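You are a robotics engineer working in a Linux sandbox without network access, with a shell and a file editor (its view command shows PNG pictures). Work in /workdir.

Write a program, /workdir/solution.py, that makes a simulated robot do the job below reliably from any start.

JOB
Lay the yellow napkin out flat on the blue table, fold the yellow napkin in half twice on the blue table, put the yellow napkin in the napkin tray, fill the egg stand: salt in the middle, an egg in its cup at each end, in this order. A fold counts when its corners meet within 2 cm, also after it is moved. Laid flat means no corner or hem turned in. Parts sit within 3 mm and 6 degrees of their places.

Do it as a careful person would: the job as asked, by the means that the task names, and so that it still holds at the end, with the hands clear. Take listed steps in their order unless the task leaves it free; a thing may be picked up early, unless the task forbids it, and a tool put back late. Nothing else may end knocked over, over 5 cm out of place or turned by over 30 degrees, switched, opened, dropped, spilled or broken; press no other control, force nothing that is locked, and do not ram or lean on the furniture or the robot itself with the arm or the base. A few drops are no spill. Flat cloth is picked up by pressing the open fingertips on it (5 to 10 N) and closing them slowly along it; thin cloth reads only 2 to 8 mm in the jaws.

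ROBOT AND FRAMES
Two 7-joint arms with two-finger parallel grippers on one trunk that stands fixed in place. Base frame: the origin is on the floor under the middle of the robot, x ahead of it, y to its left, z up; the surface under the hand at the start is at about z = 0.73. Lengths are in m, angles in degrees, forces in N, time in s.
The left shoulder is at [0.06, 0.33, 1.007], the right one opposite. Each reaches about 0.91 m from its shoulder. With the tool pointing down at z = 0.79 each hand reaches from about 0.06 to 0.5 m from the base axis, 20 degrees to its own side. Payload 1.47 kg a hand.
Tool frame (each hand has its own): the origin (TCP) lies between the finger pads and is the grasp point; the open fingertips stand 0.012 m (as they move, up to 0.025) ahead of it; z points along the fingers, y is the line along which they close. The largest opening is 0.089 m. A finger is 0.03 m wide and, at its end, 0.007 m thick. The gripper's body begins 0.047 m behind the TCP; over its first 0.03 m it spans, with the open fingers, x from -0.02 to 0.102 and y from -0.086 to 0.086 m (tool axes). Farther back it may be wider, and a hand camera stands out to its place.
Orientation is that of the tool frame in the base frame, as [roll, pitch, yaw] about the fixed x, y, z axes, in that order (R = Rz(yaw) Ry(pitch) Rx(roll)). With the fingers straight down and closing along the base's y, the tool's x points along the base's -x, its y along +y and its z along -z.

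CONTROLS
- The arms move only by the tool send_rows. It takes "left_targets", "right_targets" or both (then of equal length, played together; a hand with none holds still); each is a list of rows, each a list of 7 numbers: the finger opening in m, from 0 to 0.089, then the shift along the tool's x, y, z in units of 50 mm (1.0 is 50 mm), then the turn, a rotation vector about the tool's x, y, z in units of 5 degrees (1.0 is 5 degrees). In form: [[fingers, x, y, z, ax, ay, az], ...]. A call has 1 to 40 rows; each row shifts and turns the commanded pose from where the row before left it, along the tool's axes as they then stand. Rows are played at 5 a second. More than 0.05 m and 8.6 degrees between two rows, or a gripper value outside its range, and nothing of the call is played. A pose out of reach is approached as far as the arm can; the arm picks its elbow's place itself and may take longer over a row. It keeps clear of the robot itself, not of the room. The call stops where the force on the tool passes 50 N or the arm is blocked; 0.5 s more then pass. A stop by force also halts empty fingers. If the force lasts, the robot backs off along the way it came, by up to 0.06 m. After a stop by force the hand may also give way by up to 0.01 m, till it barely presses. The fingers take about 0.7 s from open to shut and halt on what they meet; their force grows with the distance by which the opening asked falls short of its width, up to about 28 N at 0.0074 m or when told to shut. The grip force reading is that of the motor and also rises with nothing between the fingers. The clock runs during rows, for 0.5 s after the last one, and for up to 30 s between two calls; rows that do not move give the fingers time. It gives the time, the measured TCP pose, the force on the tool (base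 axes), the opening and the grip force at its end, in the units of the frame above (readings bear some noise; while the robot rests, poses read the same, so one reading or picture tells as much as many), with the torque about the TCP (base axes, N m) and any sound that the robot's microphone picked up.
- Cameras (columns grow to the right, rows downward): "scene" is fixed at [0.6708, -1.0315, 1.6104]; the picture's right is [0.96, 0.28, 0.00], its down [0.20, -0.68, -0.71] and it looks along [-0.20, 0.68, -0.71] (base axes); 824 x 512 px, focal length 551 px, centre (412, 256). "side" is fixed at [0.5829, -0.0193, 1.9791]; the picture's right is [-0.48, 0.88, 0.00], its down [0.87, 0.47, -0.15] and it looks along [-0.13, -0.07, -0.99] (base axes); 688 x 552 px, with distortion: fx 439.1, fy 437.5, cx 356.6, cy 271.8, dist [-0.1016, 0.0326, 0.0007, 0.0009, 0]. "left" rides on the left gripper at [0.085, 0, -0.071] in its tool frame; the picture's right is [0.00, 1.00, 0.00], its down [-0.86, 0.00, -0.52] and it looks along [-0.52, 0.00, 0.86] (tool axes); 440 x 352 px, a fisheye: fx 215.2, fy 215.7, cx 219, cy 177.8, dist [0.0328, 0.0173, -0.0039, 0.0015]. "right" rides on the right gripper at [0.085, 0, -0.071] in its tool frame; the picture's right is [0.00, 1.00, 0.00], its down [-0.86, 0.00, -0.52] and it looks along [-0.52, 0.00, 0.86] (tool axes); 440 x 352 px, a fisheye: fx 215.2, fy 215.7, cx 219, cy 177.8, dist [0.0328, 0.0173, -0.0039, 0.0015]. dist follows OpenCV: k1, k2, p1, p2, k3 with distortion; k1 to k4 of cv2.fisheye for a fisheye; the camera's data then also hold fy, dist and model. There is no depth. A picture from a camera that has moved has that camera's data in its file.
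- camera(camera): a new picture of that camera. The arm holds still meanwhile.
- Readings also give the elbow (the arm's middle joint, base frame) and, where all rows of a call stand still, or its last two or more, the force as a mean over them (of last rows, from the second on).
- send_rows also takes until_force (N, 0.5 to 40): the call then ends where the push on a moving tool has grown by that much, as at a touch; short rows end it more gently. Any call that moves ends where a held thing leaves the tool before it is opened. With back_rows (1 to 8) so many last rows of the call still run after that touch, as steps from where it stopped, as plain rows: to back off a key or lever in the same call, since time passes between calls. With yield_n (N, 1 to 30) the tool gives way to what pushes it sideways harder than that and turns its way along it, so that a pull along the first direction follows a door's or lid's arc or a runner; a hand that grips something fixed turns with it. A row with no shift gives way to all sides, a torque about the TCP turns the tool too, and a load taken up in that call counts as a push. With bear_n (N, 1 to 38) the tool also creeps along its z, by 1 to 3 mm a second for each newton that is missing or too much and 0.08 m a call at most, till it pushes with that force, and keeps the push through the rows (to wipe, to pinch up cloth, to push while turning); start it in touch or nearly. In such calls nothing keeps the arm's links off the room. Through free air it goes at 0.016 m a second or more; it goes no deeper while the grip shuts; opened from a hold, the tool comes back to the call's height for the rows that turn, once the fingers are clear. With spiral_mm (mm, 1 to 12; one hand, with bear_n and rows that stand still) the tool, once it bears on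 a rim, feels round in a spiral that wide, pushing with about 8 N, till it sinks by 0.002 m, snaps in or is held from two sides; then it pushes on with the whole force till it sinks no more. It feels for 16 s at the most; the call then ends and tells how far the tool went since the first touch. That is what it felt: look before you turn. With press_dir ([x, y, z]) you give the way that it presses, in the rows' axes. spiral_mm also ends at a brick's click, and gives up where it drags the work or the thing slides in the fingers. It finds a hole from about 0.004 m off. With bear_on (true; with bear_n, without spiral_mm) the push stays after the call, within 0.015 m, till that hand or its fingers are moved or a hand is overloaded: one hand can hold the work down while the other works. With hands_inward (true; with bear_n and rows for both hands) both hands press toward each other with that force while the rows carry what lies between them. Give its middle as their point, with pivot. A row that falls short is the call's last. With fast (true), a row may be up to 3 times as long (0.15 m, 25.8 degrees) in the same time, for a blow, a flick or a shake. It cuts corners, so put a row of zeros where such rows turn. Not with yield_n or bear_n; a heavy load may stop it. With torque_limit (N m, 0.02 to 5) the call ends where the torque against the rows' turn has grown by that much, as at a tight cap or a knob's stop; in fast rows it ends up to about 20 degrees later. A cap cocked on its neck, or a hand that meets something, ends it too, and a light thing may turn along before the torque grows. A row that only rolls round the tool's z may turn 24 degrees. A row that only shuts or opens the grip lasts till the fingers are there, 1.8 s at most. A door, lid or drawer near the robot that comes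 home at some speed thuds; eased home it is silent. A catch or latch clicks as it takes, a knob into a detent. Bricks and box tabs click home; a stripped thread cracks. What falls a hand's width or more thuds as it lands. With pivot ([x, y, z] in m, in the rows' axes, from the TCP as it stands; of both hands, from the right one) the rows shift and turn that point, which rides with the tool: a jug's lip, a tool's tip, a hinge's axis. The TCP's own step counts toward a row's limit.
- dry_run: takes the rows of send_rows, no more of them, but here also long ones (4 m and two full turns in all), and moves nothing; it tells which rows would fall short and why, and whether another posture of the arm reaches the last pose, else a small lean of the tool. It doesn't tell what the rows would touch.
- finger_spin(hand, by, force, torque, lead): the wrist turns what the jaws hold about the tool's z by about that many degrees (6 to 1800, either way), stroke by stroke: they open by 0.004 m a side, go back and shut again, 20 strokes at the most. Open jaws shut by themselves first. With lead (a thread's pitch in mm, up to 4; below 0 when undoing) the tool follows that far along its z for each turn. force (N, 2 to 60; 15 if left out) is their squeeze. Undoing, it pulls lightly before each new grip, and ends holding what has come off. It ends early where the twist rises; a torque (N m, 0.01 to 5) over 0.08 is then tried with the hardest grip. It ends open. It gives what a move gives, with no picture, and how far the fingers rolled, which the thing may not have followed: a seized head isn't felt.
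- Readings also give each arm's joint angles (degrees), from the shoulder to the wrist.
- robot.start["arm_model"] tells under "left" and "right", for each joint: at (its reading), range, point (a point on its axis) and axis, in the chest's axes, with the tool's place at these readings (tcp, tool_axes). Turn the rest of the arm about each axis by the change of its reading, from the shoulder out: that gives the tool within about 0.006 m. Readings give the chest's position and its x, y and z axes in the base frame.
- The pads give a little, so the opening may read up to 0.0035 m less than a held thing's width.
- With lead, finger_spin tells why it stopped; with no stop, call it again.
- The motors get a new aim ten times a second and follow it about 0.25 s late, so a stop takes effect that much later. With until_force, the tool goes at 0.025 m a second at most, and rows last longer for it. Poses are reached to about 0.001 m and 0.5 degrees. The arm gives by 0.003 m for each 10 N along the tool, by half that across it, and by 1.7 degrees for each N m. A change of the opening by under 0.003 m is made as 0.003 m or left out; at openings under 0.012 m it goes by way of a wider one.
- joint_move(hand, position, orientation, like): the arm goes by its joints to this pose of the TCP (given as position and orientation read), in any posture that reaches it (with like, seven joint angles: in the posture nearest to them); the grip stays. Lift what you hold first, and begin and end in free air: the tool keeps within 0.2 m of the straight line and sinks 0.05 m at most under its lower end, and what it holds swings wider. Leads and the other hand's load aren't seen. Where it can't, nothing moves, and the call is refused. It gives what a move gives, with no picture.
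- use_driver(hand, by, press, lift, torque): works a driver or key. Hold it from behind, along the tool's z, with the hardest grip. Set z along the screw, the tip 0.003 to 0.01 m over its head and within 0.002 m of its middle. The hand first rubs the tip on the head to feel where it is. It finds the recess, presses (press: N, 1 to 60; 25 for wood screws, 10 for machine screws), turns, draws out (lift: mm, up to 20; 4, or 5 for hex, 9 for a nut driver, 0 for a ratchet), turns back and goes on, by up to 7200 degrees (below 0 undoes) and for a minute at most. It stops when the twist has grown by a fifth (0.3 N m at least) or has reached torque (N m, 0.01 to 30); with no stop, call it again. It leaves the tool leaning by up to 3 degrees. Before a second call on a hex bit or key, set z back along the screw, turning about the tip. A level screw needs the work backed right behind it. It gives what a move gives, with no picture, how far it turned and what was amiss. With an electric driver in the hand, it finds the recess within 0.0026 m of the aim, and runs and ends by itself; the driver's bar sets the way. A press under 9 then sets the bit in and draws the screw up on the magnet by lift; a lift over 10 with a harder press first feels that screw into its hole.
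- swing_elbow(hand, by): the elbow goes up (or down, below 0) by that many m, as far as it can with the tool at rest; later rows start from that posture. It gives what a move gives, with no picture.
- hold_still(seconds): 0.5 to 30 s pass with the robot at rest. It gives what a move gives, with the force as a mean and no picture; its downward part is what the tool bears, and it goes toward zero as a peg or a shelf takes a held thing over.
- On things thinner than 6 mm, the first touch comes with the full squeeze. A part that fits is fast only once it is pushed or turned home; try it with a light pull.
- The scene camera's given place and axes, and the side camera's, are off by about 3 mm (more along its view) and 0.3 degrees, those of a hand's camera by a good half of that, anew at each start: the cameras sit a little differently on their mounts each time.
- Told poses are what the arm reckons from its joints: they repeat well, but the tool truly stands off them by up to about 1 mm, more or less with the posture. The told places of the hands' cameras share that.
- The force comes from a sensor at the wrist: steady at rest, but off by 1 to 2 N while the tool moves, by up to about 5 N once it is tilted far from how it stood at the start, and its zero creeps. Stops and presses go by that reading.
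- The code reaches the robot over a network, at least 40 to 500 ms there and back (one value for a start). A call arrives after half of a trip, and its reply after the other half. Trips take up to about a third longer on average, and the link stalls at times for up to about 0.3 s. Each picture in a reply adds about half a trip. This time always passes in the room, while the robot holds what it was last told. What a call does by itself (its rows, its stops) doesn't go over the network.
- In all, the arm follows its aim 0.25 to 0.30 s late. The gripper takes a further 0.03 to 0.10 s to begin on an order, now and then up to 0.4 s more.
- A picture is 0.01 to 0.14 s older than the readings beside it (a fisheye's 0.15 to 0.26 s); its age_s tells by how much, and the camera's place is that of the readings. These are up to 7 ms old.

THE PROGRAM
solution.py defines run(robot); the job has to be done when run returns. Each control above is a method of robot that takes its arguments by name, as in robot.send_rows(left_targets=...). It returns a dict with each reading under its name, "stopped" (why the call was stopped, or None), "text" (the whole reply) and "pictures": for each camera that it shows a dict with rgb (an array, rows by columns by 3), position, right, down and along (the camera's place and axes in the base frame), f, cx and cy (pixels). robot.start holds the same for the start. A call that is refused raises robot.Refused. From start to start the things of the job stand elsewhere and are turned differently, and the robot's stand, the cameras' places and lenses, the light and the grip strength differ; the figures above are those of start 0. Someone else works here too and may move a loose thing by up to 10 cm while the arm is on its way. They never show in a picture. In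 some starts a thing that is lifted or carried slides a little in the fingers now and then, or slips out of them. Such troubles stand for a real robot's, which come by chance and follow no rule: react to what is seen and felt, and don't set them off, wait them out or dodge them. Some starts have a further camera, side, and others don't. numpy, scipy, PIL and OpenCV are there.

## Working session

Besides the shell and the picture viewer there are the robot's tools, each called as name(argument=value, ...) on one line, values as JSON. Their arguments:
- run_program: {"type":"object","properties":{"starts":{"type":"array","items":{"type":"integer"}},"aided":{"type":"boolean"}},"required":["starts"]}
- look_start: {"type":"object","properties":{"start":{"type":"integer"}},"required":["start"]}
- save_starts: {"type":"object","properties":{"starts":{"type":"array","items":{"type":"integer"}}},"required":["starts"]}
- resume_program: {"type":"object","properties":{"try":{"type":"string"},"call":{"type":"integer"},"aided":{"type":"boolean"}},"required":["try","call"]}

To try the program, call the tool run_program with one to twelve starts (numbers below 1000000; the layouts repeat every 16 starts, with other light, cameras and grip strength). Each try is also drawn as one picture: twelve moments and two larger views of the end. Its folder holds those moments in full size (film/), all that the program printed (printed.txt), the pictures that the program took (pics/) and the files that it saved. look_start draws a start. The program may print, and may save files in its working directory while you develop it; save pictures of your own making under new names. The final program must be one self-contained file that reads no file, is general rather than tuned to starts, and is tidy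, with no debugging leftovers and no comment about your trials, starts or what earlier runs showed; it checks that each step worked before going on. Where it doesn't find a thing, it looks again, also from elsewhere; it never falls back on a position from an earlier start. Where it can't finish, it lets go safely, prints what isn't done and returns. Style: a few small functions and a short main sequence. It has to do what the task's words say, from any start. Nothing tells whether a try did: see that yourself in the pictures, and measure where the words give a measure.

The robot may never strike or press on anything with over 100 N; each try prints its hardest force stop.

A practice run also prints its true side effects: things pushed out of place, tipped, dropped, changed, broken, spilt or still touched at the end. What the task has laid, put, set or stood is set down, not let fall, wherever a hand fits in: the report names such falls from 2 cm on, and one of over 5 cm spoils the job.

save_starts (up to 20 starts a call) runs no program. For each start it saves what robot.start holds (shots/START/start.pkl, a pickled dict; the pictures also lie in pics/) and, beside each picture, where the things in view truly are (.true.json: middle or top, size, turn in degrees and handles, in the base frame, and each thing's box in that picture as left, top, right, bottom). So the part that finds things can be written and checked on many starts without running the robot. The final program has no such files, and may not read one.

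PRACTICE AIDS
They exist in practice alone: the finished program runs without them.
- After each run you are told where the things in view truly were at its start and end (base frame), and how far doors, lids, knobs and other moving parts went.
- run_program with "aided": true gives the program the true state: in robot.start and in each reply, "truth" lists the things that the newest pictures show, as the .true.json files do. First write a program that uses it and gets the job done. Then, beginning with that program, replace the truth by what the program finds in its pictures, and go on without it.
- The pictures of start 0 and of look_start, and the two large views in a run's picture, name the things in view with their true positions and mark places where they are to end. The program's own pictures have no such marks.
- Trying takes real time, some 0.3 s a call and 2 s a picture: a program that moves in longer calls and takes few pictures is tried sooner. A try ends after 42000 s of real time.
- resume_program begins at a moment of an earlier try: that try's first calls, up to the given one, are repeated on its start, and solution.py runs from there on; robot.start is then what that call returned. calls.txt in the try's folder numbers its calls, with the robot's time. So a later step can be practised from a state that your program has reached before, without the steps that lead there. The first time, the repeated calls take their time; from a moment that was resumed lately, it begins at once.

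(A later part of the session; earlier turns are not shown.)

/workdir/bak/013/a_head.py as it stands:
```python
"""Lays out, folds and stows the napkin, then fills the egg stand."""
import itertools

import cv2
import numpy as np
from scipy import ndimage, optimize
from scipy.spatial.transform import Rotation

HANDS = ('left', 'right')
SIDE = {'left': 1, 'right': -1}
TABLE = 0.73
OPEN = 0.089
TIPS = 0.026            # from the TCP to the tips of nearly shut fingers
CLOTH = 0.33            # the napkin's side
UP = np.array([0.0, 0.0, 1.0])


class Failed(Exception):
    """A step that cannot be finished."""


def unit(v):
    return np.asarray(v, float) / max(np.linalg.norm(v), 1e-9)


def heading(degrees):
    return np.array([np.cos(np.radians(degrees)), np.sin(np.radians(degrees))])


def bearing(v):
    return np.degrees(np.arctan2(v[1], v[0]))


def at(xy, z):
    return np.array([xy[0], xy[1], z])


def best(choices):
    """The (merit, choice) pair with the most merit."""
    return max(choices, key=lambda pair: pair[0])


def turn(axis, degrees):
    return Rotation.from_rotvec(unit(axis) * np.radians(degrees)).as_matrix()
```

```bash
cd /workdir; cat src/a_head.py src/b_arms.py
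```

```text
"""Lays out, folds and stows the napkin, then fills the egg stand."""
import collections
import itertools

import cv2
import numpy as np
from scipy import ndimage, optimize, spatial
from scipy.spatial.transform import Rotation

HANDS = ('left', 'right')
SIDE = {'left': 1, 'right': -1}
TABLE = 0.73
OPEN = 0.089
TIPS = 0.026            # from the TCP to the tips of nearly shut fingers
CLOTH = 0.33            # the napkin's side
UP = np.array([0.0, 0.0, 1.0])


class Failed(Exception):
    """A step that cannot be finished."""


def unit(v):
    return np.asarray(v, float) / max(np.linalg.norm(v), 1e-9)


def heading(degrees):
    return np.array([np.cos(np.radians(degrees)), np.sin(np.radians(degrees))])


def bearing(v):
    return np.degrees(np.arctan2(v[1], v[0]))


def at(xy, z):
    return np.array([xy[0], xy[1], z])


def best(choices):
    """The (merit, choice) pair with the most merit."""
    return max(choices, key=lambda pair: pair[0])


def turn(axis, degrees):
    return Rotation.from_rotvec(unit(axis) * np.radians(degrees)).as_matrix()


# ---------------------------------------------------------------- arms

def down(yaw):
    """Fingers down; at yaw 0 they close along y and the camera is on the robot's side."""
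    return turn(UP, yaw) @ np.diag([-1.0, 1.0, -1.0])


def from_shoulder(hand, p):
    return np.asarray(p) - [0.06, 0.33 * SIDE[hand], 1.007]


def in_reach(hand, p, axes):
    pointing = axes[..., 2]
    v = from_shoulder(hand, p) - 0.247 * pointing
    return np.hypot((v * pointing).sum(-1), np.linalg.norm(np.cross(v, pointing), axis=-1) - 0.076) < 0.622


def reaching(hand, p, yaw):
    """Fingers down, leaning outward no more than the reach demands."""
    v = from_shoulder(hand, p)
    choices = Rotation.from_rotvec(np.outer(np.radians(range(0, 80, 2)), unit([v[1], -v[0], 0]))).as_matrix() @ down(yaw)
    return choices[np.argmax(np.r_[in_reach(hand, p, choices)[:-1], True])]


def pack(hand, p, axes, opening):
    """A pose as numbers to interpolate: position, lean (a rotation vector), the wrist's yaw, opening."""
    axis = np.cross(-UP, axes[:, 2])
    lean = unit(axis) * np.arctan2(np.linalg.norm(axis), -axes[2, 2])
    yaw = bearing(-(Rotation.from_rotvec(-lean).as_matrix() @ axes)[:, 0])
    return np.r_[p, lean, np.radians(SIDE[hand] * ((SIDE[hand] * yaw + 20) % 360 - 20)), opening]


def unpack(v):
    return v[:3], Rotation.from_rotvec(v[3:6]).as_matrix() @ down(np.degrees(v[6])), v[7]


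def hand_points(p, axes, opening):
    """Points on the fingers, body and camera of a hand in this pose."""
    fingers = [(x, side * (opening / 2 + out), z) for x in (-0.015, 0, 0.015) for side in (-1, 1)
               for out, z in ((0.007, TIPS), (0.015, 0), (0.03, -0.025), (0.042, -0.047))]
    body = [(x, y, -0.085) for x in (-0.035, 0, 0.035) for y in np.linspace(-0.06, 0.06, 5)]
    camera = [(x, y, z) for x, z in ((0.07, -0.06), (0.102, -0.047), (0.11, -0.085)) for y in (-0.025, 0, 0.025)]
    return p + np.array(fingers + body + camera) @ axes.T


class Arms:
    """Moves the hands along straight lines in the base frame and keeps the last readings."""

    def __init__(self, robot):
        self.robot = robot
        self.state = dict(robot.start)
        self.grip = {h: min(OPEN, self.state[h + '_width']) for h in HANDS}
        self.lens_offset = {h: np.zeros(3) for h in HANDS}
        self.hue = {}

    def position(self, hand):
        return np.array(self.state[hand + '_position'], float)

    def axes(self, hand):
        return Rotation.from_euler('xyz', self.state[hand + '_orientation'], degrees=True).as_matrix()

    def width(self, hand):
        return self.state[hand + '_width']

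    def picture(self, hand):
        self.state.update(self.robot.camera(camera=hand))
        pic = self.state['pictures'][hand]
        return dict(pic, position=pic['position'] + self.axes(hand) @ self.lens_offset[hand],
                    hue=self.hue.setdefault(hand, table_hue(pic)))

    def rows(self, legs, step, swing):
        now = {h: (self.position(h), self.axes(h), self.grip[h]) for h in HANDS if any(h in leg for leg in legs)}
        rows = {h: [] for h in now}
        for leg in legs:
            goal = {h: tuple(old if new is None else new for old, new in
                             itertools.zip_longest(now[h], leg.get(h, ()))) for h in now}
            ends = {h: (pack(h, *now[h]), pack(h, *goal[h])) for h in now}
            count = max([leg.get('rows', 1)] + [int(np.ceil(max(
                np.linalg.norm((b - a)[:3]) / leg.get('step', step),
                np.degrees(np.hypot(np.linalg.norm((b - a)[3:6]) * 1.3, (b - a)[6] * 1.05)) / swing))) for a, b in ends.values()])
            for h, (a, b) in ends.items():
                for p, axes, opening in map(unpack, np.linspace(a, b, count + 1)[1:]):
                    last_p, last_axes, _ = now[h]
                    twist = Rotation.from_matrix(last_axes.T @ axes).as_rotvec(degrees=True)
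                    rows[h].append(np.r_[np.clip(opening, 0, OPEN), last_axes.T @ (p - last_p) / 0.05, twist / 5].tolist())
                    now[h] = (p, axes, opening)
        return rows, {h: pose[0] for h, pose in now.items()}

    def move(self, *legs, step=0.048, **options):
        """Each leg maps hands to (position, axes, opening); None keeps a value. Returns what cut the move short."""
        rows, goals = self.rows(legs, step, 22 if options.get('fast') else 8)
        for i in range(0, len(next(iter(rows.values()))), 40):
            part = {h: r[i:i + 40] for h, r in rows.items()}
            self.state.update(self.robot.send_rows(**{h + '_targets': r for h, r in part.items()}, **options))
            if self.state['stopped']:
                log('STOP', self.state['stopped'])
                return self.state['stopped']
            self.grip.update({h: r[-1][0] for h, r in part.items()})
        if any(np.linalg.norm(self.position(h) - goal) > 0.015 for h, goal in goals.items()):
            log('SHORT', {h: np.round(self.position(h) - goal, 3).tolist() for h, goal in goals.items()}, repr([l for l in self.state['text'].split('\n') if 'short' in l]))
            return 'out of reach'

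    def travel(self, *legs):
        """A quick move through free air that comes to rest after each leg."""
        return self.move(*(part for leg in legs for part in (leg, {})), {}, step=0.09, fast=True)

    def can(self, *legs):
        rows, _ = self.rows(legs, 0.09, 22)
        text = self.robot.dry_run(**{h + '_targets': r[:40] for h, r in rows.items()})['text']
        if 'fall short' in text:
            log('CANNOT', text)
        return 'fall short' not in text
```

```bash
cd /workdir; cat src/f_napkin.py src/g_cloth.py
```

```text
# ---------------------------------------------------------------- reading the napkin

STRIPE = 0.025
STRIPE_MARGINS = (0.017, 0.042)         # between the outer stripes and their hems
INSET = 0.015                           # from a corner to the middle of the fingers

# A place to pinch: its index on the rim, how surely it is a corner of the cloth, and how far it stands out.
Site = collections.namedtuple('Site', 'index xy inward corner tip')


def normal(v):
    return np.array([-v[1], v[0]])


def meeting(p, u, q, v):
    """Where the line through p along u meets the line through q along v."""
    return p + u * cross(q - p, v) / cross(u, v)


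class Outline:
    """The napkin as seen from above: its rim, counterclockwise, and its white stripes."""

    def __init__(self, view, mask):
        self.view, self.rim = view, trace(view, mask)
        self.middle = view.xy[mask].mean(0)
        self.spread = cv2.contourArea(self.rim.astype(np.float32)) / CLOTH ** 2
        self.white = (view.yellow < 0.66 * np.percentile(view.yellow[mask], 70)).astype(np.float32)
        back, ahead = self.rim - np.roll(self.rim, 14, 0), np.roll(self.rim, -14, 0) - self.rim
        self.bend = np.degrees(np.arctan2(cross(back, ahead), (back * ahead).sum(1)))
        self.tips = np.flatnonzero((self.bend == ndimage.maximum_filter1d(self.bend, 25, mode='wrap')) & (self.bend > 33))

    def walk(self, i, way):
        return self.rim[(i + way * np.arange(400)) % len(self.rim)]

    def stripe_beside(self, points, inward):
        """How well a stripe runs along these points at one of the margins that it keeps from a hem."""
        near = np.linspace(0.002, 0.006, 3)
        margins = np.add.outer(STRIPE_MARGINS, (-0.002, 0, 0.002)).reshape(-1, 1, 1, 1)
        inner, outer = (self.view.sample(self.white, points + (margins + offsets[:, None, None]) * inward).mean((1, 2))
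                        for offsets in (np.r_[near, STRIPE - near], np.r_[-near, STRIPE + near]))
        return (inner - outer).max()

    def corner(self, i):
        """How surely a tip is a corner of the cloth: square, with a stripe along one of its hems."""
        ahead, back = self.walk(i, 1), self.walk(i, -1)
        flanks = unit(ahead[40] - ahead[8]), unit(back[40] - back[8])
        if abs(flanks[0] @ flanks[1]) > 0.32:
            return 0.0
        apex = meeting(ahead[8], flanks[0], back[8], flanks[1])
        match = max(self.stripe_beside(apex + np.outer(np.arange(0.008, 0.06, 0.003), a), b) for a, b in (flanks, flanks[::-1]))
        return ramp(match, 0.45, 0.7) * ramp(np.linalg.norm(apex - self.rim[i]), 0.016, 0.007)

    def hem(self, i, j):
        """How surely the rim from i to j is one hem: straight, with the stripes beside it or square to it."""
        count, chord = (j - i) % len(self.rim), self.rim[j] - self.rim[i]
        straight = ramp(np.linalg.norm(chord) * 1000 / max(count, 1), 0.88, 0.96)
        if not straight or not 80 < count < 370:
            return 0.0
        points, inward = self.walk(i, 1)[6:count - 6:4], normal(unit(chord))
        band = self.view.sample(self.white, points + np.arange(0.005, 0.05, 0.004)[:, None, None] * inward)
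        square = band.mean(0).var() / (band.var() + 0.02)
        return straight * max(0.15, ramp(self.stripe_beside(points, inward), 0.25, 0.6), 0.8 * ramp(square, 0.4, 0.7))

    def sites(self):
        sites, step = [], round(INSET * 1000)
        for i in self.tips:
            ahead, back, corner, tip = self.walk(i, 1), self.walk(i, -1), self.corner(i), ramp(self.bend[i], 30, 100)
            sites += [Site(i, flank[step], way * normal(unit(flank[42] - flank[6])), corner, 0.6 * tip) for way, flank in ((1, ahead), (-1, back))]
            if self.bend[i] > 55:
                sites.append(Site(i, ahead[0], unit(ahead[25] + back[25] - 2 * ahead[0]), corner, tip))
        for i in range(0, len(self.rim), 18):
            if np.abs(np.roll(self.bend, 16 - i)[:33]).max() < 33:
                sites.append(Site(i, self.rim[i], normal(unit(self.walk(i, 1)[14] - self.walk(i, -1)[14])), 0.0, 0.0))
        return sites

    def worth(self, a, b):
        """How much holding these two sites promises to open the napkin, and whether they end one whole hem."""
        a, b = (a, b) if (b.index - a.index) % len(self.rim) < len(self.rim) / 2 else (b, a)
        chord, hem = self.rim[b.index] - self.rim[a.index], self.hem(a.index, b.index)
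        length, across = np.linalg.norm(chord), ramp(min(s.inward @ normal(unit(chord)) for s in (a, b)), 0.5, 0.9)
        whole = hem * ramp(length, CLOTH - 0.03, CLOTH - 0.012) * (length < CLOTH + 0.015) * ramp(min(a.tip, b.tip), 0.2, 0.4)
        doubled = hem * min(a.corner, b.corner) * (length < CLOTH - 0.03)
        ends = sum(0.8 * s.corner + 0.3 * s.tip for s in (a, b)) * (1 - 0.7 * doubled)
        return ends + min(length, 0.33) / 0.3 + (1.5 * hem + 2 * whole) * (0.7 + 0.3 * across), whole > 0.3

    def quadrangle(self):
        """The corners of the four lines that fit the rim best, counterclockwise."""
        rough = cv2.boxPoints(cv2.minAreaRect(self.rim.astype(np.float32)))
        rough = rough[::1 if cross(rough[1] - rough[0], rough[2] - rough[1]) > 0 else -1]
        lines = []
        for a, b in zip(rough, np.roll(rough, -1, 0)):
            share = (self.rim - a) @ (b - a) / ((b - a) @ (b - a))
            side = self.rim[(np.abs(share - 0.5) < 0.36) & (cross(unit(b - a), self.rim - self.middle) < 0)]
            lines.append(cv2.fitLine(side.astype(np.float32), cv2.DIST_L1, 0, 1e-4, 1e-3).reshape(2, 2))
        return np.array([meeting(p, u, q, v) for (u, p), (v, q) in zip(np.roll(lines, 1, 0), lines)], float)

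    def facing(self, way):
        """The corners, counterclockwise, beginning with the side that faces this way."""
        corners = self.quadrangle()
        sides = np.roll(corners, -1, 0) - corners
        return np.roll(corners, -np.argmax([cross(way, unit(side)) for side in sides]), 0)

    def sides(self):
        corners = self.quadrangle()
        return np.linalg.norm(np.roll(corners, -1, 0) - corners, axis=1)

    def blunt(self):
        return np.array([np.linalg.norm(self.rim - corner, axis=1).min() for corner in self.quadrangle()])

    def is_flat(self):
        return self.spread > 0.94 and self.sides().min() > CLOTH - 0.018 and self.blunt().max() < 0.008


def aside(hand, xy):
    return at((0.38, xy[1] + SIDE[hand] * 0.3), 1.06), down(270 * SIDE[hand]), OPEN


def view_napkin(arms, table, xy):
    """Looks from above, and again from elsewhere while the napkin is not wholly in view."""
    others = [table.spot(0.2, 0.5), table.spot(0.2, 0.25), table.spot(0.2, 0.75)]
    for attempt in range(5):
        xy = np.clip(xy, table.spot(0.1, 0.8), table.spot(0.26, 0.25))
        arms.travel({'right': eye(xy, 0.42, -270), 'left': aside('left', (0, min(xy[1], table.left - 0.4)))})
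        view = Overhead(arms.picture('right'), xy, 0.32)
        mask = napkin_mask(view) & (view.xy[..., 0] > table.front - 0.03)
        if mask.sum() < 3000:
            xy = others[attempt % 3]
            continue
        outline = Outline(view, mask)
        note(arms, outline)
        if np.abs(outline.rim[:, 1] - xy[1]).max() < 0.22 or np.abs(outline.middle[1] - xy[1]) < 0.03:
            return outline
        xy = outline.middle
    raise Failed('the napkin is not in view')


# ---------------------------------------------------------------- handling cloth

HELD = 0.0011           # the jaws read more than this with cloth between them
MARGIN = 0.008          # from the cloth's edge to the finger that starts outside it
TUNE = dict(bite=0.032, sweep=0.045, skim=0.004)
LEANS = Rotation.from_euler('YX', sorted(itertools.product(range(-25, 46, 5), (0, -4, 4, -8, 8)),
                                         key=lambda lean: abs(lean[0]) + 4 * abs(lean[1])), degrees=True).as_matrix()


def tips_at(xy, height, axes, opening):
    """The pose that puts the fingertips over this place, with the hand's lowest point so high above the table."""
    p = at(xy, 0) - TIPS * axes[:, 2]
    return p + UP * (TABLE + height - hand_points(p, axes, opening)[:, 2].min()), axes, opening


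class Grip:
    """A pinch across the cloth's edge: one finger starts just outside it, the other stands a bite inside."""

    def __init__(self, hand, site, yaw, bite):
        self.hand, self.site, self.yaw, self.bite = hand, site, yaw, bite
        self.xy = site.xy + site.inward * bite
        choices = down(yaw) @ LEANS
        reached = in_reach(hand, at(site.xy + site.inward * bite / 2, TABLE + 0.005) - TIPS * choices[..., 2], choices)
        self.axes, self.reached = choices[reached.argmax()], reached.any()

    def pose(self, height, opening):
        """The hand with its inner finger at the bite; of leaning fingers, the low corners count."""
        low_corner = self.axes[:2, 0] * np.clip(-0.03 * self.axes[2, 0], -0.01, 0.01)
        return tips_at(self.xy - self.site.inward * opening / 2 - low_corner, height, self.axes, opening)

    def open(self, height):
        return self.pose(height, self.bite + MARGIN)

    def cost(self, table):
        room = table.leeway(hand_points(*self.open(0)))
        if not self.reached or room < 0.002 or self.site.xy[0] < table.front + 0.002:
            return np.inf
        return 4 * abs(self.axes[2, 1]) + 0.6 * abs(self.axes[2, 0]) + 30 * max(0, 0.008 - room)


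def grips_at(table, hand, site, bite):
    """The ways in which this hand can pinch at a site, each with its cost."""
    yaws = SIDE[hand] * ((SIDE[hand] * (bearing(site.inward) + 90) + 5) % 180 - 5 + np.array([0, 180]))
    grips = [Grip(hand, site, yaw, bite) for yaw in yaws if abs(yaw) < 328]
    return [(cost, grip) for cost, grip in ((grip.cost(table), grip) for grip in grips) if cost < np.inf]


class Bar:
    """One or two grips that move as a whole; facing along its yaw, the left hand is on the left."""

    def __init__(self, grips, yaw=None):
        self.grips, self.hands = grips, [g.hand for g in grips]
        self.middle, self.span = np.mean([g.xy for g in grips], 0), np.linalg.norm(grips[0].xy - grips[-1].xy)
        self.yaw = (bearing(grips[0].xy - grips[1].xy) + 90) % 360 - 180 if yaw is None else yaw

    def pose(self, middle, height, yaw, opening=0.0, floor=TABLE):
        poses = {}
        for g in self.grips:
            xy = middle + SIDE[g.hand] * heading(yaw + 90) * self.span / 2
            axes = reaching(g.hand, at(xy, floor + height + TIPS), g.yaw + yaw - self.yaw)
            poses[g.hand] = tips_at(xy, floor - TABLE + height, axes, opening)
        return poses

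    def can_turn(self, yaw):
        return all(-8 < SIDE[g.hand] * (g.yaw + yaw - self.yaw) < 328 for g in self.grips)

    def laying(self, end, yaw, way, path, floor=TABLE):
        """Poses that lead along this way to the end, then stroke on with open fingers so that the held edge falls flat."""
        sweep, skim = TUNE['sweep'], TUNE['skim']
        release = (-min(sweep, 0.013), skim), (-sweep, skim), (-sweep, 0.04), (-sweep, 0.11)
        return [self.pose(end - back * way, height, yaw, opening, floor)
                for steps, opening in (((*path, (0, 0.005)), 0.0), (release, 0.03)) for back, height in steps]

    def can(self, arms, table, legs):
        """Whether the hands reach the cloth and then these poses, clear of each other and of the things."""
        above, on = ({g.hand: g.open(height) for g in self.grips} for height in (0.12, 0))
        for leg in (on, *legs):
            bodies = [hand_points(*pose) for pose in leg.values()]
            if table.leeway(np.concatenate(bodies)) < 0.002 or len(bodies) == 2 and spatial.distance.cdist(*bodies).min() < 0.025:
                return False
        return arms.can(above, on, above, legs[0], legs[-3])


def holding(arms, hands):
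    return [h for h in hands if arms.width(h) > HELD]


def let_go(arms, hands):
    arms.move({'rows': 2, **{h: (None, None, 0.035) for h in hands}}, {'step': 0.02, **{h: (arms.position(h) + UP * 0.04,) for h in hands}},
              {h: (at(arms.position(h), max(CLEAR, arms.position(h)[2] + 0.04)),) for h in hands})


def pinch(arms, grips):
    """Gathers the cloth against the inner fingers and lifts it a little. Gives the grips that failed, and then lets go."""
    hands, each = [g.hand for g in grips], lambda pose: {g.hand: pose(g) for g in grips}
    if arms.travel(each(lambda g: g.open(0.12))) or arms.move(each(lambda g: g.open(0.02)), {**each(lambda g: g.open(0.002)), 'step': 0.009}):
        let_go(arms, hands)
        return grips
    arms.move({'rows': 3}, {'rows': 4, **each(lambda g: g.pose(0.002, 0.0))}, bear_n=6)
    widths = [arms.width(h) for h in hands]
    arms.move(each(lambda g: (g.pose(0.025, 0.0)[0] + at(0.012 * g.site.inward, 0),)), step=0.012)
    log('pinch', TUNE, [(g.hand[0], np.round(g.xy, 3).tolist(), round(g.yaw), np.round(g.axes[2, :2], 2).tolist()) for g in grips], widths, [arms.width(h) for h in hands])
    peek(arms, hands, 'lift')
    failed = [g for g in grips if g.hand not in holding(arms, hands)]
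    if failed:
        arms.move(each(lambda g: g.pose(0.005, 0.0)), {'rows': 2, **each(lambda g: g.open(0.005))}, {'rows': 1}, each(lambda g: g.open(0.04)), step=0.015)
        arms.move(each(lambda g: g.open(0.12)))
    return failed


def lift(arms, bar, over, goal, yaw, hang):
    """Raises the napkin over this place and takes it, turning, to the goal."""
    stages = (0.7 * bar.middle + 0.3 * over, 0.4, 0), (0.3 * bar.middle + 0.4 * over + 0.3 * goal, 0.8, 0.25), ((over + goal) / 2, 1, 0.6), (goal, 1, 1)
    return arms.move(*(bar.pose(xy, share * hang, bar.yaw + part * (yaw - bar.yaw)) for xy, share, part in stages), step=0.04)


def stretch(arms, bar, middle, height, yaw):
    """Draws the hands apart till the cloth between them is taut."""
    bar.span = max(bar.span, min(bar.span + 0.2, CLOTH - 0.012))
    arms.move(bar.pose(middle, height, yaw), step=0.005, until_force=2)
    tips = [arms.position(h) + TIPS * arms.axes(h)[:, 2] for h in HANDS]
    bar.span = np.linalg.norm(tips[0] - tips[1]) - 0.005
    log('stretched', bar.span, arms.state['left_force'], arms.state['right_force'], [arms.width(h) for h in HANDS], napkin(arms, True))


def lay(arms, legs):
    *path, end, opened, stroked, raised, clear = legs
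    arms.move(*path, {**end, 'step': 0.015}, {'rows': 1}, step=0.035)
    peek(arms, list(end), 'laid')
    arms.move({**opened, 'rows': 2}, {'rows': 1})
    peek(arms, list(end), 'open')
    arms.move({**stroked, 'step': 0.01}, {**raised, 'step': 0.02}, clear)


def trailing(hang):
    """Distances from the end, and heights, that lower a napkin that hangs so far and drag it a little."""
    return (hang + 0.05, hang + 0.01), (hang - 0.03, hang - 0.04), (0.04, 0.03)


def spreading(patch, bar, whole):
    """How far the napkin hangs from this bar, where the bar starts to lay it in the patch, and its poses from there."""
    hang = np.hypot(CLOTH, 0 if whole else CLOTH - 2 * INSET - bar.span) - bar.grips[0].bite
    side = sum(SIDE[g.hand] * g.site.corner for g in bar.grips) * max(0, 0.12 - bar.span / 2) * (bar.span > 0)
    end = patch.point(min(hang - CLOTH / 2, 0.76 - patch.centre[0]), side)
    return hang, end - (hang + 0.05) * patch.away, bar.laying(end, patch.yaw, patch.away, trailing(hang))


def choose_bar(arms, table, patch, outline, avoid, chance):
    """The grips that promise to open the napkin most, and whether they hold a whole hem."""
    sites = outline.sites()
    bite = TUNE['bite'] if outline.spread > 0.35 else 0.04
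    luck = [chance() - 1.5 * sum(np.linalg.norm(s.xy - xy) < 0.02 for xy in avoid)
            - 0.4 * ramp((s.xy - patch.centre) @ patch.away, 0.06, 0.14) * (1 - s.corner) for s in sites]
    options = {h: [grips_at(table, h, site, bite) for site in sites] for h in HANDS}
    choices = []
    for i, j in itertools.combinations(range(len(sites)), 2):
        if 0.1 < np.linalg.norm(sites[i].xy - sites[j].xy) < 0.35:
            worth, whole = outline.worth(sites[i], sites[j])
            for left, right in ((i, j), (j, i)):
                for (cost, a), (more, b) in itertools.product(options['left'][left], options['right'][right]):
                    bar = Bar([a, b])
                    if abs(bar.yaw) < 115 and bar.can_turn(patch.yaw):
                        choices.append((worth + luck[i] + luck[j] - cost - more - abs(bar.yaw) / 200, bar, whole))
    for hand, (i, site) in itertools.product(HANDS, enumerate(sites)):
        choices += [(0.8 * site.corner + 0.3 * site.tip + luck[i] - cost - 0.5, Bar([grip], patch.yaw), False) for cost, grip in options[hand][i]]
    for merit, bar, whole in sorted(choices, key=lambda choice: -choice[0]):
        if bar.can(arms, table, spreading(patch, bar, whole)[2]):
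            log('BAR', merit, 'whole' if whole else '', round(bar.yaw), bar.span, [round(float(g.site.corner), 2) for g in bar.grips],
                'flip', [round(float(g.site.inward @ heading(bar.yaw)), 1) for g in bar.grips])
            mark(outline, bar)
            return bar, whole
    raise Failed('there is no room to take hold of the napkin')


def make_room(arms, patch, bar):
    """Takes a hand that is not part of the bar out of the way."""
    for hand in set(HANDS) - set(bar.hands):
        arms.travel({hand: (at(arms.position(hand), max(arms.position(hand)[2] + 0.03, CLEAR)), None, OPEN)}, {hand: aside(hand, patch.centre)})


def spread(arms, table, patch, outline, avoid, chance):
    """Lifts the napkin, draws it taut and lays it down moving away from the robot. Gives the places where a pinch failed."""
    bar, whole = choose_bar(arms, table, patch, outline, avoid, chance)
    make_room(arms, patch, bar)
    failed = pinch(arms, bar.grips)
    if failed:
        return [g.site.xy for g in failed]
    hang, start, _ = spreading(patch, bar, whole)
    bar.span *= 0.98
    lift(arms, bar, outline.middle, start, patch.yaw, hang + 0.01)
    if len(holding(arms, bar.hands)) == 2:
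        stretch(arms, bar, start, hang + 0.01, patch.yaw)
    held = [g for g in bar.grips if g.hand in holding(arms, bar.hands)]
    if not held:
        let_go(arms, bar.hands)
        return []
    if len(held) < len(bar.grips):
        log('LOST ONE')
        bar, whole = Bar(held, bar.yaw), False
        make_room(arms, patch, bar)
    lay(arms, spreading(patch, bar, whole)[2])
    return []


def side_bars(table, a, b):
    """The bars that take a side by both its ends, the easiest first."""
    along = unit(b - a)
    sites = [Site(0, xy, normal(along), 1.0, 1.0) for xy in (a + INSET * along, b - INSET * along)]
    pairs = [pair for left, right in (sites, sites[::-1])
             for pair in itertools.product(grips_at(table, 'left', left, TUNE['bite']), grips_at(table, 'right', right, TUNE['bite']))]
    bars = [(cost + more - 0.0005 * (abs(left.yaw) + abs(right.yaw)), Bar([left, right])) for (cost, left), (more, right) in pairs]
    return [bar for _, bar in sorted(bars, key=lambda pair: pair[0]) if abs(bar.yaw) < 80]


def fold(arms, table, patch, outline):
    """Lays the napkin's near side onto its far side."""
    a, b, c, d = outline.facing(-patch.away)
    yaw, depth = bearing(d - c) - 90, np.linalg.norm(c + d - a - b) / 2
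    for bar in side_bars(table, a, b):
        end = (c + d) / 2 - bar.grips[0].bite * heading(yaw)
        length = np.linalg.norm(end - bar.middle)
        path = (0.75 * length, 0.2 * depth), (0.5 * length, 0.33 * depth), (0.25 * length, 0.22 * depth), (0.02, 0.025)
        legs = bar.laying(end, yaw, unit(end - bar.middle), path)
        if bar.can(arms, table, legs):
            mark(outline, bar)
            if pinch(arms, bar.grips):
                return False
            lay(arms, legs)
            return True
    raise Failed('there is no room to fold the napkin')


def turn_round(arms, table, patch, outline):
    """Lifts the folded napkin by its crease and lays it down with a short side toward the robot."""
    a, b, c, d = outline.facing(-patch.away)
    for bar, side in itertools.product(side_bars(table, a, b), (1, -1)):
        yaw, hang = patch.yaw + 90 * side, CLOTH / 2 - bar.grips[0].bite
        way = -heading(yaw)
        end = patch.centre + way * (hang - CLOTH / 4)
        legs = bar.laying(end, yaw, way, trailing(hang))
        if bar.can_turn(yaw) and bar.can(arms, table, legs):
            mark(outline, bar)
            if pinch(arms, bar.grips):
                return False
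            lift(arms, bar, outline.middle, end - (hang + 0.05) * way, yaw, hang + 0.025)
            lay(arms, legs)
            return True
    raise Failed('there is no room to turn the napkin')


def stow(arms, table, patch, outline):
    """Lifts the folded napkin by the middle of its crease and lays it in the tray."""
    tray, (a, b, c, d) = table.one('tray'), outline.facing(-patch.away)
    TUNE['sweep'] = min(TUNE['sweep'], 0.02)
    site = Site(0, (a + b) / 2, normal(unit(b - a)), 0.0, 0.0)
    yaw, hang = (tray.yaw + 45) % 90 - 45, CLOTH / 2 - TUNE['bite']
    way = -heading(yaw)
    end = tray.xy + way * (hang - CLOTH / 4)
    for _, grip in sorted(grips_at(table, 'right', site, TUNE['bite']), key=lambda pair: pair[0]):
        bar = Bar([grip], bearing(site.inward))
        path = (hang + 0.01, hang + 0.045), (hang + 0.01, hang + 0.005), (hang - 0.04, hang - 0.04), (0.03, 0.03)
        legs = bar.laying(end, yaw, way, path, TABLE + 0.009)
        if bar.can_turn(yaw) and bar.can(arms, table, legs):
            mark(outline, bar)
            make_room(arms, patch, bar)
            if pinch(arms, [grip]):
                return False
            arms.move(bar.pose(0.7 * bar.middle + 0.3 * outline.middle, 0.08, bar.yaw), bar.pose(outline.middle, hang + 0.06, bar.yaw),
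                      legs[0], {'rows': 2}, step=0.03)
            lay(arms, legs)
            return True
    raise Failed('there is no room to lay the napkin in the tray')
```

```bash
cd /workdir; cat src/c_vision.py src/d_things.py src/y_debug.py src/z_main.py
```

```text
# ---------------------------------------------------------------- pictures

def project(pic, points):
    """Pixel (column, row) of base-frame points in a hand camera's fisheye picture."""
    v = np.asarray(points, float) - pic['position']
    x, y, z = v @ pic['right'], v @ pic['down'], v @ pic['along']
    r = np.maximum(np.hypot(x, y), 1e-9)
    angle = np.arctan2(r, z)
    scale = angle * np.polyval([*pic['dist'][::-1], 1], angle ** 2) / r
    return np.stack([pic['cx'] + pic['f'] * scale * x, pic['cy'] + pic['fy'] * scale * y], -1) - 0.5


def log_colours(pic):
    r, g, b = np.log(cv2.GaussianBlur(pic['rgb'].astype(np.float32), (0, 0), 0.6) + 4).transpose(2, 0, 1)
    return np.dstack([r - g, g - b, g])


def table_hue(pic):
    """Redness and yellowness of the table, the bluest wide surface in a picture from well above it."""
    upper = log_colours(pic)[:210, 60:380].reshape(-1, 3)
    upper = upper[upper[:, 2] > np.log(55), :2]
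    return np.median(upper[upper.sum(1) < np.percentile(upper.sum(1), 10) + 0.15], 0)


def tints(pic):
    """Per pixel, against the table's blue: redness, yellowness and brightness (log ratios)."""
    colours = log_colours(pic)
    upper = colours[:210, 60:380].reshape(-1, 3)
    off = np.abs(upper[:, :2] - pic['hue']).sum(1) + (upper[:, 2] < np.log(55))
    return colours - np.r_[pic['hue'], np.median(upper[off <= max(0.08, np.percentile(off, 3)), 2])].astype(np.float32)


class Overhead:
    """A picture laid onto a level plane: rows run along x, columns along y."""

    def __init__(self, pic, centre, half, z=TABLE, cell=0.001):
        self.cell, self.origin, self.z, self.lens = cell, np.asarray(centre[:2]) - half, z, pic['position']
        count = np.round(2 * np.broadcast_to(half, 2) / cell).astype(int)
        self.xy = self.origin + cell * np.moveaxis(np.indices(count), 0, -1)
        self.uv = project(pic, np.dstack([self.xy, np.full(count, z)])).astype(np.float32)
        self.red, self.yellow, self.light = cv2.remap(tints(pic), self.uv, None, cv2.INTER_LINEAR,
                                                      borderValue=(0, 0, -9)).transpose(2, 0, 1)

    def sample(self, image, xy):
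        return ndimage.map_coordinates(image, np.moveaxis((xy - self.origin) / self.cell, -1, 0), order=1)

    def silhouette(self, points):
        """The polygon, counterclockwise, that a convex body covers in this view."""
        rays = points - self.lens
        flat = (self.lens + rays * (self.z - self.lens[2]) / rays[:, 2:])[:, :2]
        return flat[cv2.convexHull(flat.astype(np.float32), returnPoints=False)[:, 0]]

    def covered(self, polygon, margin=0.0):
        mask = np.zeros(self.red.shape, np.uint8)
        cv2.fillPoly(mask, [np.round((polygon - self.origin) / self.cell).astype(np.int32)[:, ::-1]], 1)
        return morph(mask, cv2.MORPH_DILATE, round(margin / self.cell))


def disc(radius):
    return cv2.getStructuringElement(cv2.MORPH_ELLIPSE, (2 * radius + 1,) * 2)


def morph(mask, operation, radius):
    return cv2.morphologyEx(mask.astype(np.uint8), operation, disc(radius)) > 0


def napkin_mask(view):
    yellow = morph((view.yellow > 0.42) & (view.yellow > 1.6 * view.red) & (view.light > -1.2), cv2.MORPH_OPEN, 2)
    wood = morph((view.red > 0.33) & (view.yellow < 1.35 * view.red), cv2.MORPH_OPEN, 4)
    pale = (view.red + view.yellow > 0.25) & (view.light > -0.7) & ~morph(wood, cv2.MORPH_DILATE, 3)
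    rim = view.red + view.yellow > 0.45 * cv2.dilate(view.red + view.yellow, disc(3))
    mask = morph(yellow | (pale & rim & morph(yellow, cv2.MORPH_DILATE, 16)), cv2.MORPH_CLOSE, 2)
    labels, count = ndimage.label(morph(mask, cv2.MORPH_OPEN, 1))
    if count == 0:
        return mask
    return ndimage.binary_fill_holes(labels == 1 + np.argmax(ndimage.sum(yellow, labels, range(1, count + 1))))


def trace(view, mask):
    """The mask's outline in the base frame, counterclockwise, a point every millimetre."""
    ring = max(cv2.findContours(mask.astype(np.uint8), cv2.RETR_EXTERNAL, cv2.CHAIN_APPROX_NONE)[0], key=len)
    ring = ndimage.gaussian_filter1d(view.origin + view.cell * ring[:, 0, ::-1], 1.2, axis=0, mode='wrap')
    ring = ring if cv2.contourArea(ring.astype(np.float32), True) > 0 else ring[::-1]
    return resample(ring)


def resample(polygon, count=None):
    """Evenly spaced points round a polygon: so many, or one every millimetre."""
    closed = np.r_[polygon, polygon[:1]]
    way = np.r_[0, np.cumsum(np.linalg.norm(np.diff(closed, axis=0), axis=1))]
    stops = np.linspace(0, way[-1], count or max(3, round(way[-1] / 0.001)), endpoint=False)
    return np.stack([np.interp(stops, way, closed[:, k]) for k in (0, 1)], 1)


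def cross(a, b):
    return a[..., 0] * b[..., 1] - a[..., 1] * b[..., 0]

# ---------------------------------------------------------------- finding the rigid things

BLOCKS = {'tray': (0.245, 0.245, 0.028), 'stand': (0.192, 0.068, 0.02), 'holder': (0.128, 0.056, 0.02)}
PROFILES = {                                              # (radius, height) from the foot up
    'cup': [(0.018, 0), (0.018, 0.008), (0.009, 0.014), (0.009, 0.019), (0.019, 0.026), (0.0235, 0.035), (0.025, 0.047)],
    'salt': [(0.014, 0), (0.0155, 0.002), (0.0155, 0.048), (0.011, 0.052), (0.011, 0.061)],
    'egg': [(0.021 * np.sin(t) * (1 + 0.1 * np.cos(t)), 0.028 * (1 - np.cos(t))) for t in np.linspace(0, np.pi, 21)]}
RADIUS = {'cup': 0.025, 'egg': 0.021, 'salt': 0.0155}
WIDEST = {'cup': 0.047, 'egg': 0.028, 'salt': 0.049}      # height of the outline that is seen from above
WAIST = {'cup': 0.045, 'egg': 0.025, 'salt': 0.038}       # where the pads take a thing
LYING_TILT = {'cup': 80, 'egg': 92, 'salt': 90}
SEATS = {('holder', 'egg'): TABLE + 0.004, ('stand', 'salt'): TABLE + 0.0105,
         ('stand', 'cup'): TABLE + 0.0105, ('stand', 'egg'): TABLE + 0.035}
CIRCLE = np.array([heading(a) for a in range(0, 360, 4)])


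def box(centre, size, yaw):
    a, b = heading(yaw) * size[0] / 2, heading(yaw + 90) * size[1] / 2
    return np.asarray(centre[:2]) + np.array([a + b, b - a, -a - b, a - b])


BODIES = {**{kind: np.array([at(r * way, z) for r, z in rings for way in CIRCLE[::3]]) for kind, rings in PROFILES.items()},
          **{kind: np.array([at(p, z) for p in box((0, 0), size, 0) for z in (0, size[2])]) for kind, size in BLOCKS.items()}}


def height(kind):
    return BODIES[kind][:, 2].max()


class Thing:
    """A thing's kind and the place of its waist. A lying thing's yaw is the way in which its top lies."""

    def __init__(self, kind, xy, yaw=0.0, foot=TABLE, lying=False):
        self.kind, self.xy, self.yaw, self.foot, self.lying = kind, np.array(xy, float), yaw, foot, lying

    def axes(self):
        return turn(UP, self.yaw) @ turn((0, 1, 0), LYING_TILT[self.kind] if self.lying else 0)

    def waist(self):
        return at(self.xy, self.foot + (RADIUS[self.kind] if self.lying else WAIST.get(self.kind, 0)))

    def body(self):
        return (BODIES[self.kind] - UP * WAIST.get(self.kind, 0)) @ self.axes().T + self.waist()

    def top(self):
        return self.foot + (2 * RADIUS[self.kind] if self.lying else height(self.kind))

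    def gap(self, points):
        """Distance of points on the table from this thing."""
        if self.kind in BLOCKS:
            return gap(box(self.xy, BLOCKS[self.kind], self.yaw), points)
        if self.lying:
            middle = self.xy + heading(self.yaw) * (height(self.kind) / 2 - WAIST[self.kind])
            return gap(box(middle, (height(self.kind), 2 * RADIUS[self.kind]), self.yaw), points)
        return np.linalg.norm(points - self.xy, axis=-1) - RADIUS[self.kind]


def gap(polygon, points):
    """Distance of points from a convex counterclockwise polygon; below 0 inside it."""
    edges = np.roll(polygon, -1, 0) - polygon
    offsets = np.asarray(points)[..., None, :] - polygon
    share = np.clip((offsets * edges).sum(-1) / (edges ** 2).sum(-1), 0, 1)
    distance = np.linalg.norm(offsets - share[..., None] * edges, axis=-1).min(-1)
    return np.where((cross(edges, offsets) > 0).all(-1), -distance, distance)


def ramp(value, low, high):
    return np.clip((value - low) / (high - low), 0, 1)


def likeness(view, kind):
    """How much each place in the view has this kind's colour, from 0 to 1."""
    red, yellow, light = view.red, view.yellow, view.light
    brown = ramp(red, 0.1, 0.35) * ramp(yellow - 1.35 * red, 0.25, 0.05)
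    pale = ramp(light, -0.55, -0.25) * ramp(red, 0.38, 0.28) * ramp(yellow, 0.45, 0.33)

    def with_gloss(blue):
        shine = cv2.morphologyEx(light, cv2.MORPH_TOPHAT, disc(5))
        return np.maximum(blue, ramp(shine, 0.15, 0.35) * ramp(red, 0.3, 0.2) * cv2.dilate(blue, disc(7)))
    return {'tray': lambda: brown * ramp(light, -1.6, -1.1) * ramp(yellow - red, -0.15, 0),
            'stand': lambda: brown * ramp(light, -0.1, -0.45),
            'egg': lambda: ramp(red, 0.2, 0.36) * ramp(yellow - red, 0.22, 0.1) * ramp(light, -0.65, -0.35),
            'holder': lambda: ramp(yellow, 0.04, 0.17) * ramp(light, -1.1, -0.8) * ramp(yellow - red, 0.25, 0.15),
            'salt': lambda: pale * ramp(red + yellow, 0.05, 0.2),
            'cup': lambda: with_gloss(ramp(-yellow, 0.03, 0.2) * ramp(light, -2.2, -1.7) * ramp(light, 0.1, -0.2))}[kind]()


def spot(view, colour, kind, allowed):
    """How well a patch of this colour has the kind's size and shape at best, and the thing at that place in the view."""
    shrink = lambda image: cv2.resize(image.astype(np.float32), None, fx=0.25, fy=0.25, interpolation=cv2.INTER_AREA)
    xy, colour, allowed = shrink(view.xy), shrink(colour), shrink(allowed) > 0.5
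    half = int(max(BLOCKS.get(kind, [0.05])) * 0.71 / (4 * view.cell)) + 4
    offsets = 4 * view.cell * (np.moveaxis(np.indices((2 * half + 1,) * 2), 0, -1) - half)
    choices = []
    for yaw in range(0, {'tray': 90, 'stand': 180, 'holder': 180}.get(kind, 1), 5):
        distance = Thing(kind, (0, 0), yaw).gap(offsets)
        inside, around = distance < 0, (distance > 0.006) & (distance < 0.016)
        score = allowed * cv2.filter2D(colour, -1, inside / inside.sum() - 0.6 * around / around.sum(), borderType=cv2.BORDER_CONSTANT)
        choices.append((score.max(), Thing(kind, xy.reshape(-1, 2)[score.argmax()], yaw)))
    return best(choices)


def climb(merit, start, steps):
    """The highest merit near these values, and the values that give it."""
    count = len(start)
    result = optimize.minimize(lambda v: -merit(start + v * steps), np.zeros(count), method='Nelder-Mead', options=dict(
        initial_simplex=np.r_[np.zeros((1, count)), np.eye(count)] - 0.25, xatol=0.03, fatol=1e-3))
    return -result.fun, start + result.x * steps


def normals(ring):
    along = np.roll(ring, -1, 0) - np.roll(ring, 1, 0)
    return along[:, ::-1] * [1, -1] / np.linalg.norm(along, axis=1, keepdims=True)


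def refine(view, colour, thing):
    """The thing shifted and turned till its silhouette lies on the colour's border, with the contrast there."""
    def placed(pose):
        return Thing(thing.kind, pose[:2], pose[2], thing.foot, thing.lying)

    def contrast(pose):
        ring = resample(view.silhouette(placed(pose).body()), 120)
        steps = normals(ring) * depth * np.array([0.3, 0.65, 1])[:, None, None]
        return np.mean(view.sample(colour, ring - steps) - view.sample(colour, ring + steps))
    pose = np.r_[thing.xy, thing.yaw]
    for depth in (0.009, 0.003):
        merit, pose = climb(contrast, pose, depth * np.array([0.5, 0.5, 400]))
    return merit, placed(pose)


def settle(view, colour, rough, others):
    """Turns a place in the view into one on the table, or in a hole of the holder or the stand."""
    def standing_on(foot):
        shift = (view.lens[:2] - rough.xy) * (foot + 0.6 * height(rough.kind) - view.z) / (view.lens[2] - view.z)
        return Thing(rough.kind, rough.xy + shift, rough.yaw, foot)
    seats = [(hole, SEATS[block.kind, rough.kind]) for block in others if (block.kind, rough.kind) in SEATS for hole in holes(block)]
    foot = next((foot for hole, foot in seats if np.linalg.norm(standing_on(foot).xy - hole) < 0.018), TABLE)
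    return refine(view, colour, standing_on(foot))[1]


def holes(block):
    return [block.xy + offset * heading(block.yaw % 180) for offset in {'holder': (-0.037, 0.037), 'stand': (0, -0.064, 0.064)}[block.kind]]


def find(view, kinds, allowed, known=()):
    """Finds these kinds one after the other, each in what the earlier ones leave unexplained."""
    found = list(known)
    napkin = morph(napkin_mask(view), cv2.MORPH_DILATE, 3)
    for kind in kinds:
        colour = likeness(view, kind) * ~napkin
        rest = colour.copy()
        for other in found:
            if (other.kind, kind) not in SEATS and not ({kind, other.kind} == {'egg', 'cup'} and other.foot > TABLE):
                rest[view.covered(view.silhouette(other.body()), 0.003)] = 0
        match, thing = spot(view, rest, kind, allowed)
        if match > (0.2 if kind == 'stand' else 0.3):
            found.append(settle(view, rest if kind == 'salt' else colour, thing, found))
    return found[len(known):]


def colour_planes(view):
    return np.stack([2 * view.red, 2 * view.yellow, view.light])


def fit_outline(view, ring, pose):
    """Lays a closed outline onto the view's edges; gives how much of it lies on them, and its x, y and yaw."""
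    ring, outward = ring @ [1, 1j], normals(ring) @ [1, 1j]
    grid = np.mgrid[-1:1:13j, -1:1:13j, -1:1:7j].reshape(3, -1).T
    for blur, reach, swing in ((0.002, 0.014, 45), (0.001, 0.004, 12), (0.0007, 0.0015, 4)):
        size = blur / view.cell
        slopes = sum(way * size * ndimage.gaussian_filter(colour_planes(view), (0, size, size), order) for way, order in ((1, (0, 1, 0)), (1j, (0, 0, 1))))
        slopes *= ~morph(view.light < -3.5, cv2.MORPH_DILATE, round(3 * size) + 3)
        poses = pose + grid * (reach, reach, swing)
        spin = np.exp(1j * np.radians(poses[:, 2:]))
        cells = np.round(((poses[:, :2] - view.origin) @ [[1], [1j]] + spin * ring) / view.cell)
        across = (slopes[:, cells.real.astype(int), cells.imag.astype(int)] / (spin * outward)).real
        merit = np.tanh(np.linalg.norm(across, axis=0) / 0.14).mean(1)
        pose = poses[merit.argmax()]
    return merit.max(), pose


def fit_circle(pic, xy, z, radius):
    """How clearly a level circle shows near this place, and its centre."""
    view = Overhead(pic, xy, 0.06, z, 0.0005)
    merit, pose = fit_outline(view, radius * CIRCLE, np.r_[xy, 0])
    rings = (radius + np.arange(-0.004, 0.003, 0.0005))[:, None, None] * CIRCLE
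    sharpness = lambda centre: sum((np.diff(view.sample(plane, centre + rings).mean(1)) ** 2).sum() for plane in colour_planes(view))
    return merit, climb(sharpness, pose[:2], 0.0015)[1]


def fit_from_above(pic, rough, floor):
    """The thing fitted closely, standing where it was seen or lying on this floor, with the merit of the fit."""
    kind, lowered = rough.kind, height(rough.kind) / 2 - WAIST[rough.kind]
    merit, centre = fit_circle(pic, rough.xy, rough.foot + WIDEST[kind], RADIUS[kind])
    choices = [(merit + 0.06, Thing(kind, centre, foot=rough.foot))]
    view = Overhead(pic, rough.xy, 0.06, floor + RADIUS[kind] + 0.002, 0.0005)
    side = np.array(PROFILES[kind])[:, ::-1] - (height(kind) / 2, 0)
    for yaw in range(0, 360, 90):
        merit, pose = fit_outline(view, resample(np.r_[side * (1, -1), side[::-1]], 90), np.r_[rough.xy, yaw])
        choices.append((merit, Thing(kind, pose[:2] - lowered * heading(pose[2]), pose[2], floor, lying=True)))
    return best(choices)


def table_edges(pic):
    """The x of the table's front edge and the y of its left edge."""
    view = Overhead(pic, (0.5, 0.1), np.array([0.35, 0.5]), cell=0.002)
    blue = morph((np.abs(view.red + view.yellow) < 0.16) & (view.light > -0.8), cv2.MORPH_OPEN, 7)
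    labels, count = ndimage.label(blue)
    if count == 0:
        raise Failed('the blue table is not in view')
    table = labels == np.bincount(labels[blue]).argmax()
    front = np.percentile(table.argmax(0)[table.any(0)], 40)
    left = np.percentile((table.shape[1] - 1 - table[:, ::-1].argmax(1))[table.any(1)], 80)
    return view.origin + view.cell * np.array([front, left])

# ---- debugging
ARMS = []
NOTES = [0]
RNG = []
LAST = []


def log(*items):
    def short(v):
        if isinstance(v, (float, np.floating)):
            return f'{v:.3f}'
        if isinstance(v, np.ndarray):
            return str(np.round(v, 4).tolist())
        if isinstance(v, dict) and 'own_corners' in v:
            return f"own={v['own_corners']} top={v['top_z']} open={v['lies_open']}"
        return v.split('; the commanded')[0][:200] if isinstance(v, str) else str(v)
    with open('log.txt', 'a') as f:
        f.write(f"{ARMS[0].state['time']:6.1f} " + ' '.join(short(v) for v in items) + '\n')


def napkin(arms, fresh=False):
    if fresh:
        arms.state.update(arms.robot.camera(camera='scene'))
    t = arms.state.get('truth') or []
    found = [o for o in (t['things'] if isinstance(t, dict) else t) if o['name'] == 'yellow napkin']
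    return found[0] if found else None


def retune():
    if not RNG:
        RNG.append(np.random.default_rng(int(abs(ARMS[0].robot.start['left_position'][0]) * 1e4)))
    TUNE['bite'] = [0.024, 0.032][RNG[0].integers(2)]
    TUNE['sweep'], TUNE['skim'] = [(0, 0.004), (0.05, 0.003), (0.05, 0.003), (0.05, 0.012)][RNG[0].integers(4)]


def mark(o, bar):
    name, im, px = LAST
    for g in bar.grips:
        cv2.arrowedLine(im, px(g.site.xy - g.site.inward * MARGIN), px(g.xy), (0, 0, 255) if g.hand == 'right' else (255, 0, 0), 3, tipLength=.3)
    cv2.putText(im, f"b{TUNE['bite'] * 1000:.0f} s{TUNE['sweep'] * 1000:.0f} k{TUNE['skim'] * 1000:.0f}", (5, 478), 0, 1, (0, 0, 0), 2)
    cv2.imwrite(name, im)


def peek(arms, hands, tag):
    NOTES[0] += 1
    crops = [arms.picture(h)['rgb'][140:290, 145:295, ::-1] for h in hands]
    im = cv2.resize(np.hstack(crops + [np.zeros_like(crops[0])] * (2 - len(crops))), None, fx=2, fy=2, interpolation=cv2.INTER_CUBIC)
    cv2.putText(im, f"{arms.state['time']:.0f} {tag} {TUNE['bite']} {TUNE['sweep']} {TUNE['skim']} {[round(arms.width(h) * 1000, 1) for h in hands]}", (5, 290), 0, .8, (0, 255, 0), 2)
    cv2.imwrite(f'peek_{NOTES[0]:02d}_{tag}.png', im)


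def note(arms, o):
    pic = dict(arms.state['pictures']['right'], hue=arms.hue['right'])
    view = Overhead(pic, o.view.xy.mean((0, 1)), 0.26)
    im = np.ascontiguousarray(cv2.remap(pic['rgb'], view.uv, None, cv2.INTER_CUBIC)[::-1, ::-1, ::-1])
    px = lambda p: tuple(int(round(x)) for x in (np.array(im.shape[1::-1]) - 1 - (np.asarray(p[:2]) - view.origin)[::-1] / view.cell))
    for i in o.tips:
        if o.corner(i) > 0:
            cv2.putText(im, f'{o.corner(i):.1f}', px(o.rim[i]), 0, .7, (255, 255, 255), 2)
    n = napkin(arms)
    for p in n['own_corners'] if n else []:
        cv2.drawMarker(im, px(p), (0, 255, 0), 0, 12, 2)
    cv2.putText(im, f"t={arms.state['time']:.0f} a={o.spread:.2f}", (5, 510), 0, 1, (0, 0, 0), 2)
    NOTES[0] += 1
    cv2.imwrite(f'nap_{NOTES[0]:02d}.png', im)
    LAST[:] = f'nap_{NOTES[0]:02d}.png', im, px
    log('view', NOTES[0], o.spread, np.round(o.sides(), 3), np.round(o.blunt() * 1000), n)


def note_things(arms, view, found, merit):
    pic = [p for p in arms.state['pictures'].values()][-1]
    im = np.ascontiguousarray(cv2.remap(pic['rgb'], view.uv, None, cv2.INTER_CUBIC)[..., ::-1])
    names = {'cup': 'egg cup', 'egg': 'boiled egg', 'salt': 'salt shaker', 'holder': 'pulp egg holder', 'stand': 'egg stand', 'tray': 'tray'}
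    NOTES[0] += 1
    for t in found:
        cv2.polylines(im, [np.round((view.silhouette(t.body()) - view.origin) / view.cell * 8).astype(np.int32)[:, ::-1]], True, (0, 0, 255), 1, cv2.LINE_AA, 3)
        T = arms.state.get('truth') or []
        T = [o.get('centre', o.get('top')) for o in (T['things'] if isinstance(T, dict) else T) if o['name'] == names[t.kind]]
        error = min((t.xy - c[:2] for c in T), key=np.linalg.norm) * 1000 if T else None
        log('seen', NOTES[0], t.kind, t.xy, t.foot, 'lying' if t.lying else '', round(t.yaw), merit, 'err', None if error is None else np.round(error, 1))
    cv2.imwrite(f'thing_{NOTES[0]:02d}.png', im[::-1, ::-1])


def seated(arms):
    T = arms.state.get('truth') or []
    T = T['things'] if isinstance(T, dict) else T
    stand = [o['centre'] for o in T if o['name'] == 'egg stand']
    if not stand:
        return 'no stand in truth'
    rel = lambda o: np.round((np.array(o['centre']) - stand[0]) * 1000).astype(int).tolist()[:2]
    return ' '.join(f"{o['name'].split()[-1]}{rel(o)}z{o['foot_top_z'][0]}t{o['tilt']}".replace(' ', '') for o in T
                    if o['name'] in ('egg cup', 'boiled egg', 'salt shaker') and abs(rel(o)[0]) < 40)


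def run(robot):
    arms = Arms(robot)
    ARMS.append(arms)
    try:
        table = Table(arms)
        patch = choose_patch(table)
        if any(t.kind in RADIUS and t.foot == TABLE and gap(patch.corners, t.xy) < 0.06 for t in table.things):
            calibrate(arms, table)
            clear_patch(arms, table, patch)
        avoid, rng = [], np.random.default_rng(0)
        for attempt in range(9):
            outline = view_napkin(arms, table, patch.centre)
            if outline.is_flat() or attempt > 4 and outline.spread > 0.93:
                break
            if attempt == 8:
                return
            retune()
            failed = spread(arms, table, patch, outline, avoid, lambda: rng.uniform(0, 0.2))
            avoid = avoid + failed if failed else []
        for step in (fold, turn_round, fold, stow):
            for attempt in range(2):
                retune()
                if step is fold and TUNE['sweep'] == 0:
                    retune()
                log(step.__name__.upper())
                done = step(arms, table, patch, outline)
                outline = view_napkin(arms, table, table.one('tray').xy if done and step is stow else patch.centre)
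                if done:
                    break
    except Exception:
        import traceback
        log(*traceback.format_exc().split('\n')[-6:])
```

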